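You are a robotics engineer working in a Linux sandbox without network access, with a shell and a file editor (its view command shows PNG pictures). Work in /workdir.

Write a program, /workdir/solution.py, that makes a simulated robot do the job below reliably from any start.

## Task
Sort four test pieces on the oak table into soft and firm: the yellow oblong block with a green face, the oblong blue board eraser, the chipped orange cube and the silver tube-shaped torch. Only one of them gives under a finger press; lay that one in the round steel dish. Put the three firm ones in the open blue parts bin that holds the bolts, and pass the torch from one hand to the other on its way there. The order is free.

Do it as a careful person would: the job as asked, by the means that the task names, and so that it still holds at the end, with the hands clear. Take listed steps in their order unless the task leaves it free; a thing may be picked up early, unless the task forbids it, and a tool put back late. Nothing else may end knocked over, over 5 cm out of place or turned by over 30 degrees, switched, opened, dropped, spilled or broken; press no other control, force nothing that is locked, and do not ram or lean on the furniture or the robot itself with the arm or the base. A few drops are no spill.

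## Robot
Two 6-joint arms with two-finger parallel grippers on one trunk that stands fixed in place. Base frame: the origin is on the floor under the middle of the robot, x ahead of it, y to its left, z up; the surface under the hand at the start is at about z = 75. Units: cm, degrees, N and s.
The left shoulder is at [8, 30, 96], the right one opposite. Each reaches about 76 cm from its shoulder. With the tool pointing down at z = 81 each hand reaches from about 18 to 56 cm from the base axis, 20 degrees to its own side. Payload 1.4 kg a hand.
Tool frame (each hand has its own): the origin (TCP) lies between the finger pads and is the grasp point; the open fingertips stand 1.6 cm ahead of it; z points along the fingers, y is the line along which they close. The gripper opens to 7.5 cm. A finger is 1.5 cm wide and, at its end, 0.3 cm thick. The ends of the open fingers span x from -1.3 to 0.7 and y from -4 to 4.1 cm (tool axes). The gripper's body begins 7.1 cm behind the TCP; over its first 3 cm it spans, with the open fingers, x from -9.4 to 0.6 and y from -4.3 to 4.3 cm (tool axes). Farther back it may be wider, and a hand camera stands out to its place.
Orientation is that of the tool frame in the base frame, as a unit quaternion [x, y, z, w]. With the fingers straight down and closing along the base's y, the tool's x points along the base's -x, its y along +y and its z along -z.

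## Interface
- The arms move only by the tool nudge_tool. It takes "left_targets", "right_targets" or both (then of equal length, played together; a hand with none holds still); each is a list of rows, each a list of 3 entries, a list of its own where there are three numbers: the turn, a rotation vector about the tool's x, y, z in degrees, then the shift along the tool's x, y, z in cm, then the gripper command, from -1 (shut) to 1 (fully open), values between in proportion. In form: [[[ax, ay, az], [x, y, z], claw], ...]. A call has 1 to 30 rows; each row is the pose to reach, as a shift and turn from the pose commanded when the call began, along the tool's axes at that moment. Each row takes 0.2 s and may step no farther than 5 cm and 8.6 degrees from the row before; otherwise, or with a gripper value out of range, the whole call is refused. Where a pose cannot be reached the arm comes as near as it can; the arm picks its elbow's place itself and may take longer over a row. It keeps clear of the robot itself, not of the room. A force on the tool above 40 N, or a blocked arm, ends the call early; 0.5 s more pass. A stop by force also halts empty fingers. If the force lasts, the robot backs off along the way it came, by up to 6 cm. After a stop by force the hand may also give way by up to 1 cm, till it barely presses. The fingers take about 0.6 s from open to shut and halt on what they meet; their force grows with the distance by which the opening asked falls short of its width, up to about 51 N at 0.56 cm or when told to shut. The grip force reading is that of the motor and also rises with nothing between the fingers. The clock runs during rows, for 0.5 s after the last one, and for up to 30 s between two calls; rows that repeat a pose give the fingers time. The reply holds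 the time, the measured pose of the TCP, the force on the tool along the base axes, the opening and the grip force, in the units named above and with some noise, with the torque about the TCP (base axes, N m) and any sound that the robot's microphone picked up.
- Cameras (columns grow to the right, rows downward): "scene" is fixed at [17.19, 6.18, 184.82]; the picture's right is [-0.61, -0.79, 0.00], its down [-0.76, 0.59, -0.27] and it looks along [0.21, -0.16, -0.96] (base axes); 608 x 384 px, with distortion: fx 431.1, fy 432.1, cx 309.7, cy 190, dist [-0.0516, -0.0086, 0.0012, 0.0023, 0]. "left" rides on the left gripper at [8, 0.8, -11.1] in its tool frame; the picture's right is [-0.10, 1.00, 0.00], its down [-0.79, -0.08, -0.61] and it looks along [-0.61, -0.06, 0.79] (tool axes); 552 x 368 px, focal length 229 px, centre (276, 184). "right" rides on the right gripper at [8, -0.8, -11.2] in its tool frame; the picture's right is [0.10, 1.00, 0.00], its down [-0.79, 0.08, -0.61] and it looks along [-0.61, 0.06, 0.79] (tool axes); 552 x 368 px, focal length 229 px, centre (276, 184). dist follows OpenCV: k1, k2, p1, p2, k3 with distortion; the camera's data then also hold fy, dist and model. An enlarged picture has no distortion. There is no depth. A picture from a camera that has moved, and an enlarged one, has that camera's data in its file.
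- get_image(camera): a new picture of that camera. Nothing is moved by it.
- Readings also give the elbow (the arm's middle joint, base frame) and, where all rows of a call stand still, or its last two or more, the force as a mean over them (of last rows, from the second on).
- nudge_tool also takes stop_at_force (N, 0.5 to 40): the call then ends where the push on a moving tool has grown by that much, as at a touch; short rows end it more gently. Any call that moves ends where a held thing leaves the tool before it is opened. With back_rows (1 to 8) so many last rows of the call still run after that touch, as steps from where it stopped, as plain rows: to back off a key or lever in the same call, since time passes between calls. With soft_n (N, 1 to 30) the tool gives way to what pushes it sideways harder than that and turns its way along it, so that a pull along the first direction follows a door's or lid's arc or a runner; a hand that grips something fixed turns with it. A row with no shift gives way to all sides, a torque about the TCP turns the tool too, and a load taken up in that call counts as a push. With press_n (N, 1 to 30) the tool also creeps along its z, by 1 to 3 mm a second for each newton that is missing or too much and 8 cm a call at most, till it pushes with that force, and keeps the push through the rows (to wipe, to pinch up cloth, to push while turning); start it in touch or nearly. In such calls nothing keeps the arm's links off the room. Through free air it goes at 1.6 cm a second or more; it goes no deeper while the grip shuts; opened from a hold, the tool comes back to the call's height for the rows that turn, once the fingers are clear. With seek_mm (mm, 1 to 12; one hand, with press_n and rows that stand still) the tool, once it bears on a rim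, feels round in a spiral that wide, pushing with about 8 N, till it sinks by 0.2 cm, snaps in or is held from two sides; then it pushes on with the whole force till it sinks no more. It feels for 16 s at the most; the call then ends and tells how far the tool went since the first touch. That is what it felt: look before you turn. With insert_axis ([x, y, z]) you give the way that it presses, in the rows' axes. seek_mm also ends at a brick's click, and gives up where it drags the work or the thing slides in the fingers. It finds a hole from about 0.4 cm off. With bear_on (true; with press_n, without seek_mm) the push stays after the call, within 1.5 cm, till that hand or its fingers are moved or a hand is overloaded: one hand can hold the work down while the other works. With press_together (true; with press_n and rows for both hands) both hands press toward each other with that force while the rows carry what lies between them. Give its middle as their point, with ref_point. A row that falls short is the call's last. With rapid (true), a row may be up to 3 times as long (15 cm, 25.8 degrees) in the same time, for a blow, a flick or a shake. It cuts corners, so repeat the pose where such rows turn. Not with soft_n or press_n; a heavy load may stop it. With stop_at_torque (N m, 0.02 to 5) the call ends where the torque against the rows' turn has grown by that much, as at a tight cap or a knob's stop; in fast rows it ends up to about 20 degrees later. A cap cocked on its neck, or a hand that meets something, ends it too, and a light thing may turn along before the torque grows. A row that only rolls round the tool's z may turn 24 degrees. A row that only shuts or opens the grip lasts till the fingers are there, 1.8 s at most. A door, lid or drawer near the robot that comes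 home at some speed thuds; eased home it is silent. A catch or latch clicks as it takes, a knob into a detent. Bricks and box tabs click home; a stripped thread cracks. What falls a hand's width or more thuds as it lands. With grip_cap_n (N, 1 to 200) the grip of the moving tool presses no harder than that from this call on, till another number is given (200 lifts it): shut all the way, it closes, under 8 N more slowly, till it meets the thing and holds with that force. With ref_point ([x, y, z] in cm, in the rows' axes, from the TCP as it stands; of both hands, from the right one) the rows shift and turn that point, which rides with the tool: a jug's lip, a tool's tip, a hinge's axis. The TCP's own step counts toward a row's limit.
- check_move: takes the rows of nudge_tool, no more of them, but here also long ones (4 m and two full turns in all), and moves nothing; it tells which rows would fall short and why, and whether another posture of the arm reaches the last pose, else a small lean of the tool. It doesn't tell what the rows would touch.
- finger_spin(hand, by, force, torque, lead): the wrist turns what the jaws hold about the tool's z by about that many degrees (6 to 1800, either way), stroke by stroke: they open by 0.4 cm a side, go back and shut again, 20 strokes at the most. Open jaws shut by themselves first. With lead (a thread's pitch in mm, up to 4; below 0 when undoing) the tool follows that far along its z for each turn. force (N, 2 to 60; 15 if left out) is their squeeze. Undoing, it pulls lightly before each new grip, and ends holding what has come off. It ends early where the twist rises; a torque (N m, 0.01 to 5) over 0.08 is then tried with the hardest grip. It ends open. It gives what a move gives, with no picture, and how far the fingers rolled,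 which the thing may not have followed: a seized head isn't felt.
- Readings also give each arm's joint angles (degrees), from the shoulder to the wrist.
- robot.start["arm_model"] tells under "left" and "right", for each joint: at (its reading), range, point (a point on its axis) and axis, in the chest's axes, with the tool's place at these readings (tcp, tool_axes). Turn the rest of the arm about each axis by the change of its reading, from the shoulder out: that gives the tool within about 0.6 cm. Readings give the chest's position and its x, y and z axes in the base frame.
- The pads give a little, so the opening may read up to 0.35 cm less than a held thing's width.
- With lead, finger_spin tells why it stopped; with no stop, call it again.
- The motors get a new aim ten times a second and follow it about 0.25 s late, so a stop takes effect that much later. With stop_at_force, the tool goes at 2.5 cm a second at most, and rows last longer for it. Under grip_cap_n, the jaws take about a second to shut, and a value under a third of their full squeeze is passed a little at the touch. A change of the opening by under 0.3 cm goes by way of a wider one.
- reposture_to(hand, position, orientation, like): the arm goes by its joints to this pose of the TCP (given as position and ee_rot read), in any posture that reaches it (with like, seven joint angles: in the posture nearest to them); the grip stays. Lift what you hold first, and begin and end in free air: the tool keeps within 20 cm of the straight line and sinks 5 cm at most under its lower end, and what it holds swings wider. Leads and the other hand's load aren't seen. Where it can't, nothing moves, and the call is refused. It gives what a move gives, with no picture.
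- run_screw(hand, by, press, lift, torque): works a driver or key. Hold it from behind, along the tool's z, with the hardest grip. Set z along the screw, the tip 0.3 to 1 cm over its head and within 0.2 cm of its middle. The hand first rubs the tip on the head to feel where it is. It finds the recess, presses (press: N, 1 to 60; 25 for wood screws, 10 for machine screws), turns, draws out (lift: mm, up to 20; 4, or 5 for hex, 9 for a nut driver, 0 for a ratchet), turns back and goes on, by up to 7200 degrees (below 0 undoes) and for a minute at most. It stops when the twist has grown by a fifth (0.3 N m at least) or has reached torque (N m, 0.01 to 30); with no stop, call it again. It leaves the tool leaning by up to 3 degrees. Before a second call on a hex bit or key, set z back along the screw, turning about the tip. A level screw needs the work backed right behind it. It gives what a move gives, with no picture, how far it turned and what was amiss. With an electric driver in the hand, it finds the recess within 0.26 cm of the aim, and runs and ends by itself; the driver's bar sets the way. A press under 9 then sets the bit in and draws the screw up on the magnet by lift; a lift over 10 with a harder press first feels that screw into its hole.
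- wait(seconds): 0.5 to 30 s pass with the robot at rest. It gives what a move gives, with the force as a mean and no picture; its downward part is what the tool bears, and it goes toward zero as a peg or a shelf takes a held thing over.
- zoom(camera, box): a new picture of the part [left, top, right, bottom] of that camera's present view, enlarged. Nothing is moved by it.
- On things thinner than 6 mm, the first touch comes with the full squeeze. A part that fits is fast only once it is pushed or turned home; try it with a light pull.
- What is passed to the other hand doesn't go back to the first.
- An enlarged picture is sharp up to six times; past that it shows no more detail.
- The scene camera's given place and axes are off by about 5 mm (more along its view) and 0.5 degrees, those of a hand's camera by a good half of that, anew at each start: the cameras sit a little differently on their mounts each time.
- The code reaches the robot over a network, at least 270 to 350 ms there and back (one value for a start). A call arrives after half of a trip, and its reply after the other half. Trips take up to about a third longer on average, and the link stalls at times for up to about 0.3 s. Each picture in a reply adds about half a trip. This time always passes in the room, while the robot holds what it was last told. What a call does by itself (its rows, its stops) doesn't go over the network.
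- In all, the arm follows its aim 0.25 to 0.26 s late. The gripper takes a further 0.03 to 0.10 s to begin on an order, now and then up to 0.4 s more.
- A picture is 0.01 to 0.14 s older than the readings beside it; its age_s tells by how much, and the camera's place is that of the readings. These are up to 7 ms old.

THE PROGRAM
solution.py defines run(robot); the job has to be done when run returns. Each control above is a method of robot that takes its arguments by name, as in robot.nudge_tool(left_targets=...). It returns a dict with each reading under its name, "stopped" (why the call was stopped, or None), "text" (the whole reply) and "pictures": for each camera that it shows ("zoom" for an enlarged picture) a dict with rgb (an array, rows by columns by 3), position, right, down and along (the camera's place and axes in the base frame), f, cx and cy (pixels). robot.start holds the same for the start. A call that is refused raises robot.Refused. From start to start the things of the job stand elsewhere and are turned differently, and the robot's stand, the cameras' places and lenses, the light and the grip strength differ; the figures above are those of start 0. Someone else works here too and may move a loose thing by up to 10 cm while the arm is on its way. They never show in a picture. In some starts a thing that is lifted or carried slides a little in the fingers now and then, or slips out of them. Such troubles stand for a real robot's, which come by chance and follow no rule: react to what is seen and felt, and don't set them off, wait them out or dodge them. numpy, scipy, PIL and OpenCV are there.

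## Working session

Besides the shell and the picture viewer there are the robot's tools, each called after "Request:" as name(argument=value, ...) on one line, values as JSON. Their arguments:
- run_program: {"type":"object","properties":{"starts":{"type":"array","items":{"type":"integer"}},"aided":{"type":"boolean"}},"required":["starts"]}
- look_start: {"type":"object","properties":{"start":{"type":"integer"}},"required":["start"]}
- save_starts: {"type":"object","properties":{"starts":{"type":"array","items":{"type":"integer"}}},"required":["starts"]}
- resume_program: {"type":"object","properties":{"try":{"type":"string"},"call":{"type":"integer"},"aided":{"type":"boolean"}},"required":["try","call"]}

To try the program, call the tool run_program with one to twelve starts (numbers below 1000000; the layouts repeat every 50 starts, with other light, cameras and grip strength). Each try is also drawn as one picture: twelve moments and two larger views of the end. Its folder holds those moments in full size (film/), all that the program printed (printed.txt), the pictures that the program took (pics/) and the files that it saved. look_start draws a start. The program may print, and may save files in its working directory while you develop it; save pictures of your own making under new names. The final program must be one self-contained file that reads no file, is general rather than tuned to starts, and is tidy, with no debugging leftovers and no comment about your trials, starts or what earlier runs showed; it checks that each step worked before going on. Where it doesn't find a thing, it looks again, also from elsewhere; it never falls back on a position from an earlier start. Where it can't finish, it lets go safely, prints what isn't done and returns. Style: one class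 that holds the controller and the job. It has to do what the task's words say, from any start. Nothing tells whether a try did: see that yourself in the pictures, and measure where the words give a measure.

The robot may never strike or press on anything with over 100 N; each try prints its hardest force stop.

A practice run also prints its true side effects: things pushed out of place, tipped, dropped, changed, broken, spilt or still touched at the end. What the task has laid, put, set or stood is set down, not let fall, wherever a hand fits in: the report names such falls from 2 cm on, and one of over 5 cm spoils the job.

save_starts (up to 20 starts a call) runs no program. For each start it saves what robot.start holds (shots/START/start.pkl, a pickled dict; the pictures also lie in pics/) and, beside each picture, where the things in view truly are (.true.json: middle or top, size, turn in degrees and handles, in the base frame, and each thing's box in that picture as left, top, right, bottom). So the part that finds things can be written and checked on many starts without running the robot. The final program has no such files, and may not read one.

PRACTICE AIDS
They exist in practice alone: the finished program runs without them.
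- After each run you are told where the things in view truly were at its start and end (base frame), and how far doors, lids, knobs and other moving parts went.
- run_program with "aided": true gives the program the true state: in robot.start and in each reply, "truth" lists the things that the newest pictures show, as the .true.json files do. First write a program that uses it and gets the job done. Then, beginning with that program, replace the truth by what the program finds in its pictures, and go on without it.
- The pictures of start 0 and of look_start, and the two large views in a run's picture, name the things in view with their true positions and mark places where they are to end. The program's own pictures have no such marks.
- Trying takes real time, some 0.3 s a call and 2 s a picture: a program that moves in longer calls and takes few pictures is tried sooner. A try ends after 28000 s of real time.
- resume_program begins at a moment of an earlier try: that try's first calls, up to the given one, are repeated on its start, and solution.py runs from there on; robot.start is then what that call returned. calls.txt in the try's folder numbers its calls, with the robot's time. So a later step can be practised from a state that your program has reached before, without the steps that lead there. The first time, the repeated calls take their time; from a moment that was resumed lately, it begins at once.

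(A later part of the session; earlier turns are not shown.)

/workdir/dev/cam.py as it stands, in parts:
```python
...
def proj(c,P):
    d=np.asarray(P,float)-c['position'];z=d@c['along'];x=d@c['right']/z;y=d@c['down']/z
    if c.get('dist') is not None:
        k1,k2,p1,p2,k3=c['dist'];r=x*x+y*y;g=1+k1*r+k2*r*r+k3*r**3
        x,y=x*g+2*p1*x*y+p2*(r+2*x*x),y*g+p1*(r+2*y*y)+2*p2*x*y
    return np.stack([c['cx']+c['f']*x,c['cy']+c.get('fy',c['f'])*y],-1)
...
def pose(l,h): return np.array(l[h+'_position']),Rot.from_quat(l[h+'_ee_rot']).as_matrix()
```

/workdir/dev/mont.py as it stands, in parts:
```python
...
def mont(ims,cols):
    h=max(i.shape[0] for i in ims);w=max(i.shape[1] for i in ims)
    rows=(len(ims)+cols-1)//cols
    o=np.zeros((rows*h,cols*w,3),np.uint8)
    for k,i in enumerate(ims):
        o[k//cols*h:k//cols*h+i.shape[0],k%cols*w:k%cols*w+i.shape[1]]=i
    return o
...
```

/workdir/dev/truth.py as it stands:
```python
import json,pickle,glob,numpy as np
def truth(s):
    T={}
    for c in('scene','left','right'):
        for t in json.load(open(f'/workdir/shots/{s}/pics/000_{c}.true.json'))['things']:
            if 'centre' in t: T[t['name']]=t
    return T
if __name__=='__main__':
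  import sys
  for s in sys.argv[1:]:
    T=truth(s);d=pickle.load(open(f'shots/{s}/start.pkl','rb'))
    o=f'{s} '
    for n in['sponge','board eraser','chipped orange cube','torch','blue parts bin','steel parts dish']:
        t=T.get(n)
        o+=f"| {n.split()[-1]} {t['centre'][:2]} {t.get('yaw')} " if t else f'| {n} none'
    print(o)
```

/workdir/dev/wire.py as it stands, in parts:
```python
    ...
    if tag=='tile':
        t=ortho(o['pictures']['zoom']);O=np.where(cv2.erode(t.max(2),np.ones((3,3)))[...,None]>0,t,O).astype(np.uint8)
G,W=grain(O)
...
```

View /workdir/view/a.png

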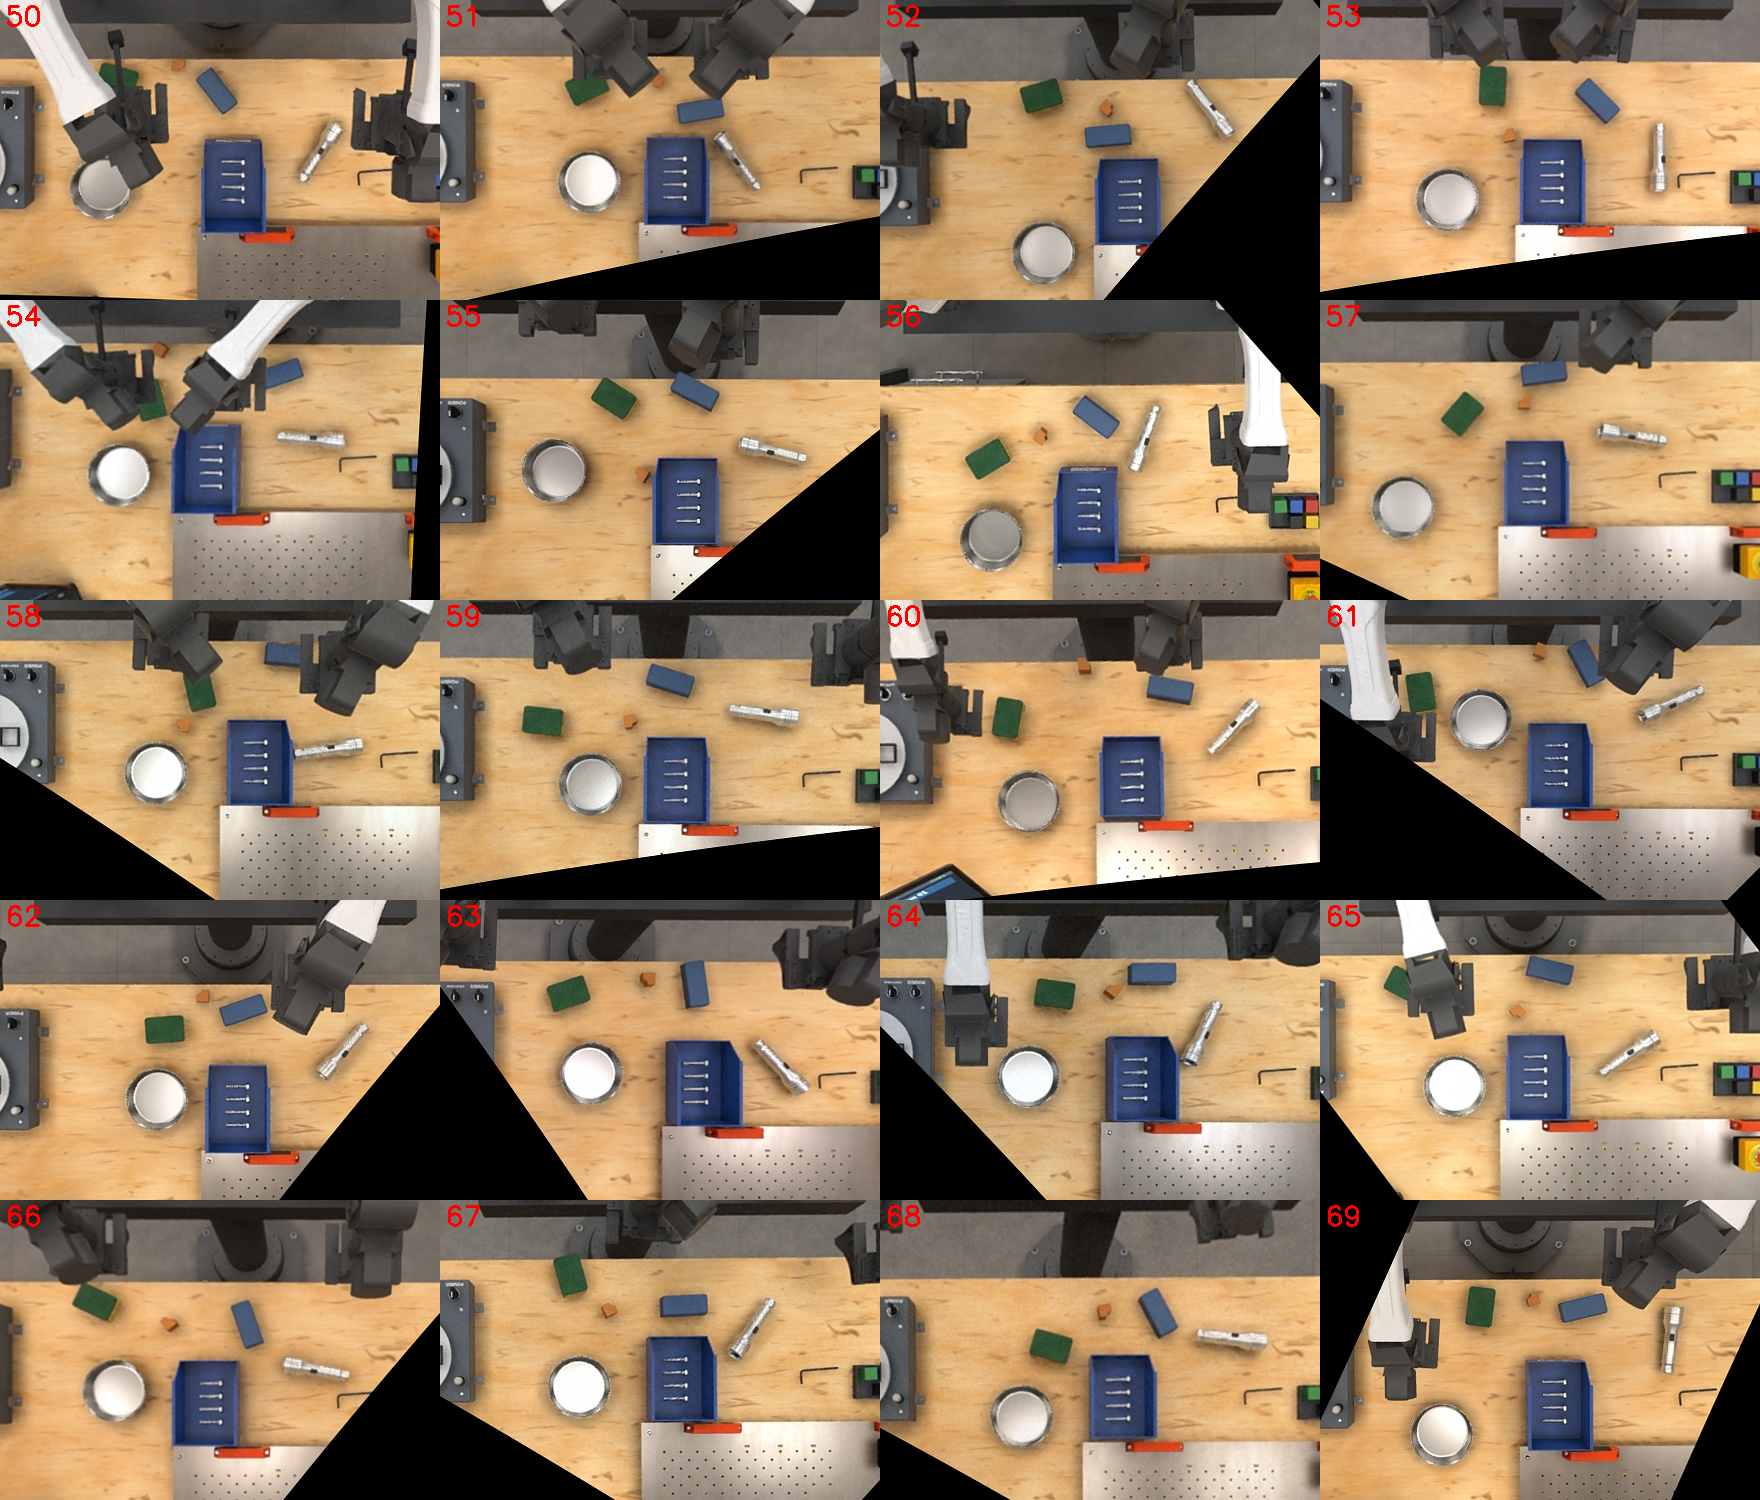

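```bash
cd /workdir && cat > dev/col.py <<'E'
from truth import *;from cam import *;from mont import mont
import os
names=['sponge','board eraser','chipped orange cube','torch','blue parts bin','steel parts dish']
H={(n,k):np.zeros((400,400)) for n in names for k in(0,1)};woods=[]
for s in sorted(map(int,os.listdir('shots'))):
    d=pickle.load(open(f'shots/{s}/start.pkl','rb'))
    for c in('scene','left','right'):
        f=cv2.GaussianBlur(d['pictures'][c]['rgb'].astype(np.float32),(0,0),0.6)+8
        L=np.log(f);u=L[...,0]-L[...,1];v=L[...,2]-L[...,1]
        w=(u>0.03)&(u<0.45)&(v<-0.2)&(v>-0.75)&(f[...,1]>110)
        if w.sum()<3000: print('little',s,c);continue
        wu,wv=np.median(u[w]),np.median(v[w]);woods.append((c!='scene',wu,wv,np.median(f[...,1][w]),(f[...,0][w]>261).mean()))
        for t in json.load(open(f'shots/{s}/pics/000_{c}.true.json'))['things']:
            if t['name'] in names and 'box' in t:
                a,b,e,g=np.maximum(t['box'],0)
                H[t['name'],int(c!='scene')]+=np.histogram2d((v[b:g,a:e]-wv-0.42).ravel(),(u[b:g,a:e]-wu+0.23).ravel(),400,[[-1.2,1.2],[-1.2,1.2]])[0]
woods=np.array(woods)
for k in(0,1):print(np.percentile(woods[woods[:,0]==k][:,1:],[0,10,50,90,100],axis=0).round(2).T)
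ims=[]
for n in names:
  for k in(0,1):
    h=np.log1p(H[n,k]);im=cv2.applyColorMap((h/h.max()*255).astype(np.uint8),cv2.COLORMAP_INFERNO)
    for t in np.arange(-1,1.01,0.2):
        p=int((t+1.2)/2.4*400);cv2.putText(im,f'{t:.1f}',(p-12,395),0,0.3,(255,255,255));cv2.putText(im,f'{t:.1f}',(0,p+3),0,0.3,(255,255,255))
        for t2 in np.arange(-1,1.01,0.2):cv2.circle(im,(p,int((t2+1.2)/2.4*400)),1,(0,255,0),-1)
    cv2.putText(im,f'{n} {k}',(30,15),0,0.5,(255,255,255));ims.append(im)
cv2.imwrite('view/a.png',mont(ims,4))
E
python3 dev/col.py
```

```text
[[ 1.7000e-01  1.9000e-01  2.2000e-01  2.5000e-01  2.9000e-01]
 [-4.4000e-01 -4.0000e-01 -3.7000e-01 -3.5000e-01 -3.4000e-01]
 [ 1.6258e+02  1.7193e+02  1.8230e+02  1.9560e+02  2.1144e+02]
 [ 0.0000e+00  0.0000e+00  0.0000e+00  1.5000e-01  5.9000e-01]]
[[ 1.3000e-01  1.8000e-01  2.2000e-01  2.5000e-01  3.0000e-01]
 [-4.5000e-01 -4.1000e-01 -3.8000e-01 -3.5000e-01 -3.3000e-01]
 [ 1.3708e+02  1.6823e+02  1.8198e+02  2.0896e+02  2.2793e+02]
 [ 0.0000e+00  0.0000e+00  0.0000e+00  3.7000e-01  5.8000e-01]]
```

View /workdir/view/a.png

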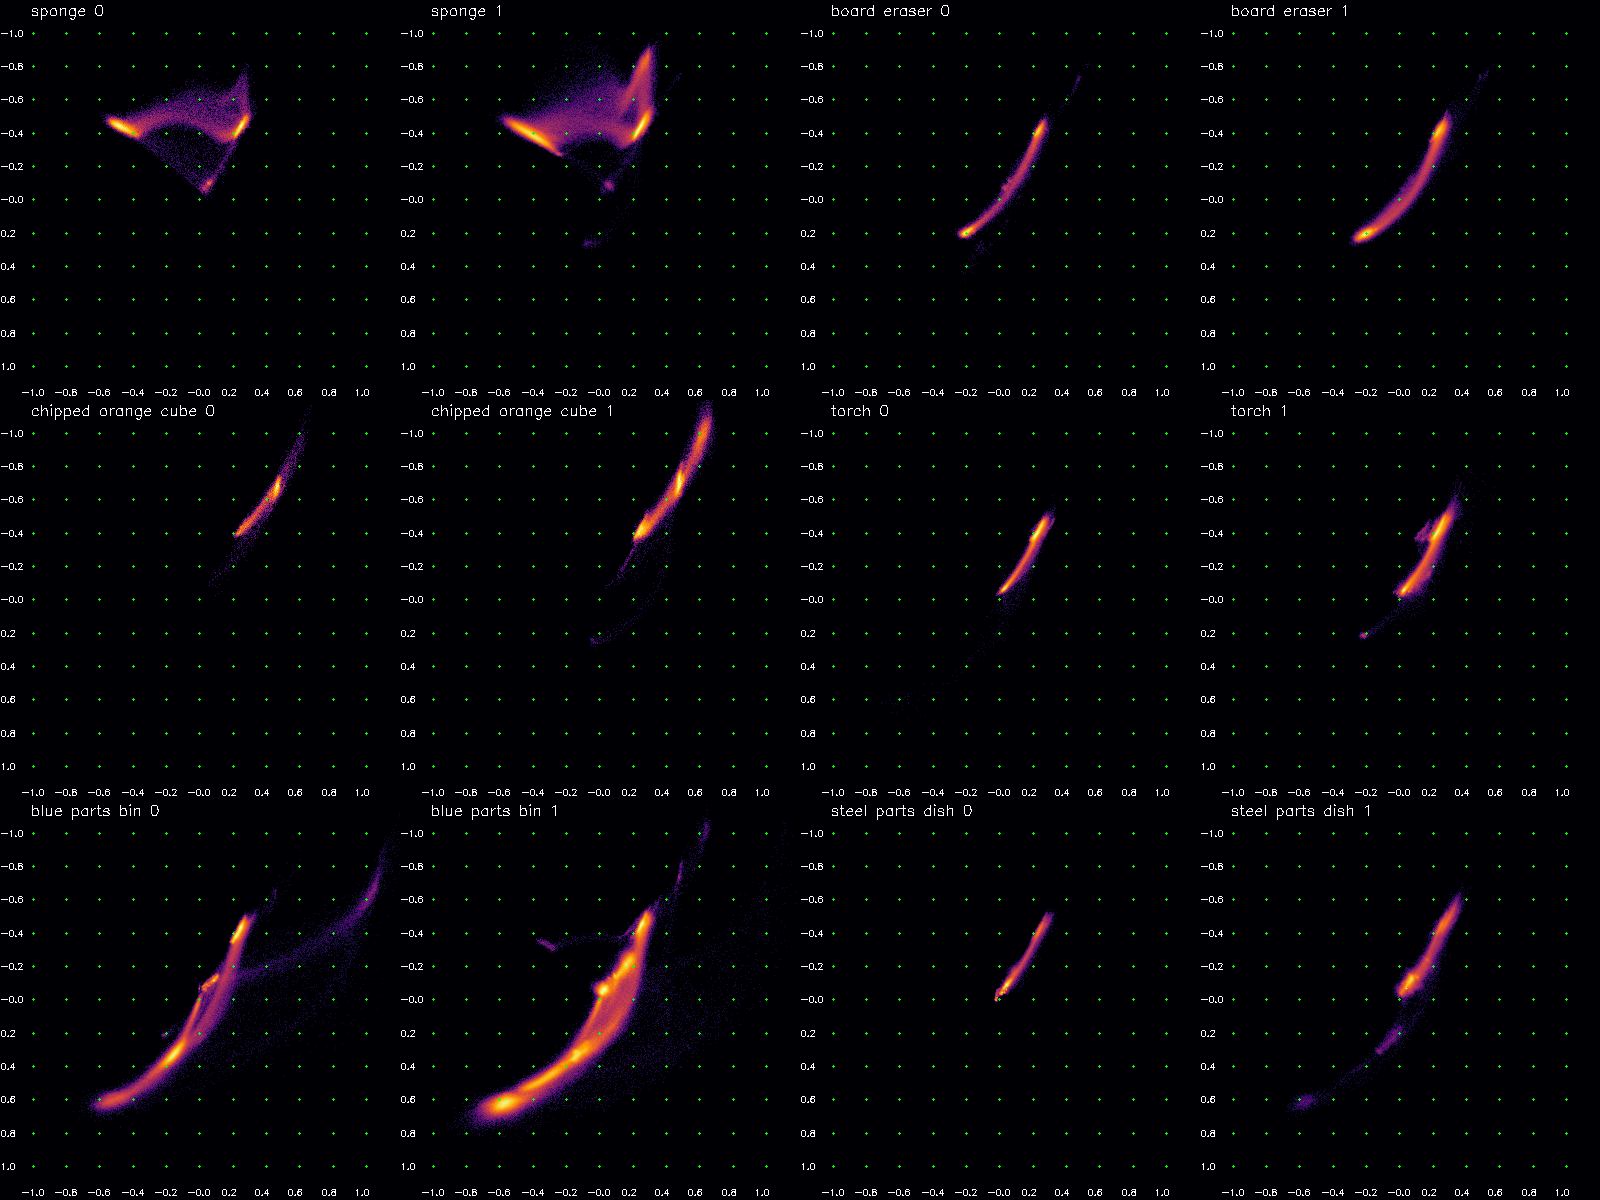

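```bash
cd /workdir && cat > dev/tips.py <<'E'
from truth import *;from cam import *;from mont import mont
import os
np.set_printoptions(precision=2,suppress=True,linewidth=150)
ims=[];D={'left':[],'right':[]}
for s in sorted(map(int,os.listdir('shots'))):
    d=pickle.load(open(f'shots/{s}/start.pkl','rb'))
    for h in('left','right'):
        c=d['pictures'][h];p,R=pose(d,h);w=d[h+'_gripper_width'];row=[]
        for sg in(-1,1):
            q=proj(c,p+R@[0.3,sg*(w/2+0.15),1.6]);a,b=q.astype(int)
            roi=c['rgb'][b-20:b+20,a-20:a+20]
            if s<10: 
                im=cv2.resize(roi[...,::-1],None,fx=4,fy=4,interpolation=cv2.INTER_CUBIC);cv2.circle(im,tuple(((q-[a-20,b-20])*4).astype(int)),2,(0,0,255),-1);ims.append(im)
            f=roi.astype(float);m=f[...,0]<0.6*np.median(f[:5,:,0])
            if np.percentile(f[:8,:,0],2)<130: continue
            ys,xs=np.nonzero(m);k=ys<ys.min()+3
            row+=list(np.array([xs[k].mean()+.5+a-20,ys.min()+b-20])-q)
        if len(row)==4:D[h].append(row+list(R.T@(c['position']-p))+list(R.T@c['along']))
for h in D:
    A=np.array(D[h]);print(h,len(A));print(A.mean(0),A.std(0),sep='\n');print(A[:8,:4].T)
cv2.imwrite('view/a.png',mont(ims,8))
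E
python3 dev/tips.py
```

```text
left 27
[ -0.29  -5.73   2.15  -4.2    8.02   0.79 -11.19  -0.61  -0.06   0.79]
[7.89 5.48 7.4  2.7  0.05 0.05 0.02 0.   0.   0.  ]
[[ -2.4   -5.96   0.23 -20.02 -19.95  -0.17  10.13   4.42]
 [ -3.7   -0.99   1.72 -20.48 -14.82  -4.28  -3.35  -5.96]
 [  1.63  15.25 -10.69  -5.14   0.81  -2.25  18.4    2.68]
 [ -4.64  -3.88   0.52   0.5    0.96  -4.33  -4.5   -5.79]]
right 16
[ -1.09  -4.37   2.08  -5.18   8.02  -0.79 -11.14  -0.61   0.06   0.79]
[3.51 3.14 5.76 2.96 0.04 0.02 0.03 0.   0.   0.  ]
[[ -2.6    1.44   2.71  -6.86  -7.89  -0.15  -0.31  -1.62]
 [ -4.27  -2.52  -5.14   0.34  -8.51  -3.05  -0.87 -11.16]
 [  1.74   4.23   4.1  -17.36   3.51   1.74   1.86   2.43]
 [ -3.3   -5.62  -5.33  -4.09  -6.76  -2.03  -1.84  -9.23]]
```

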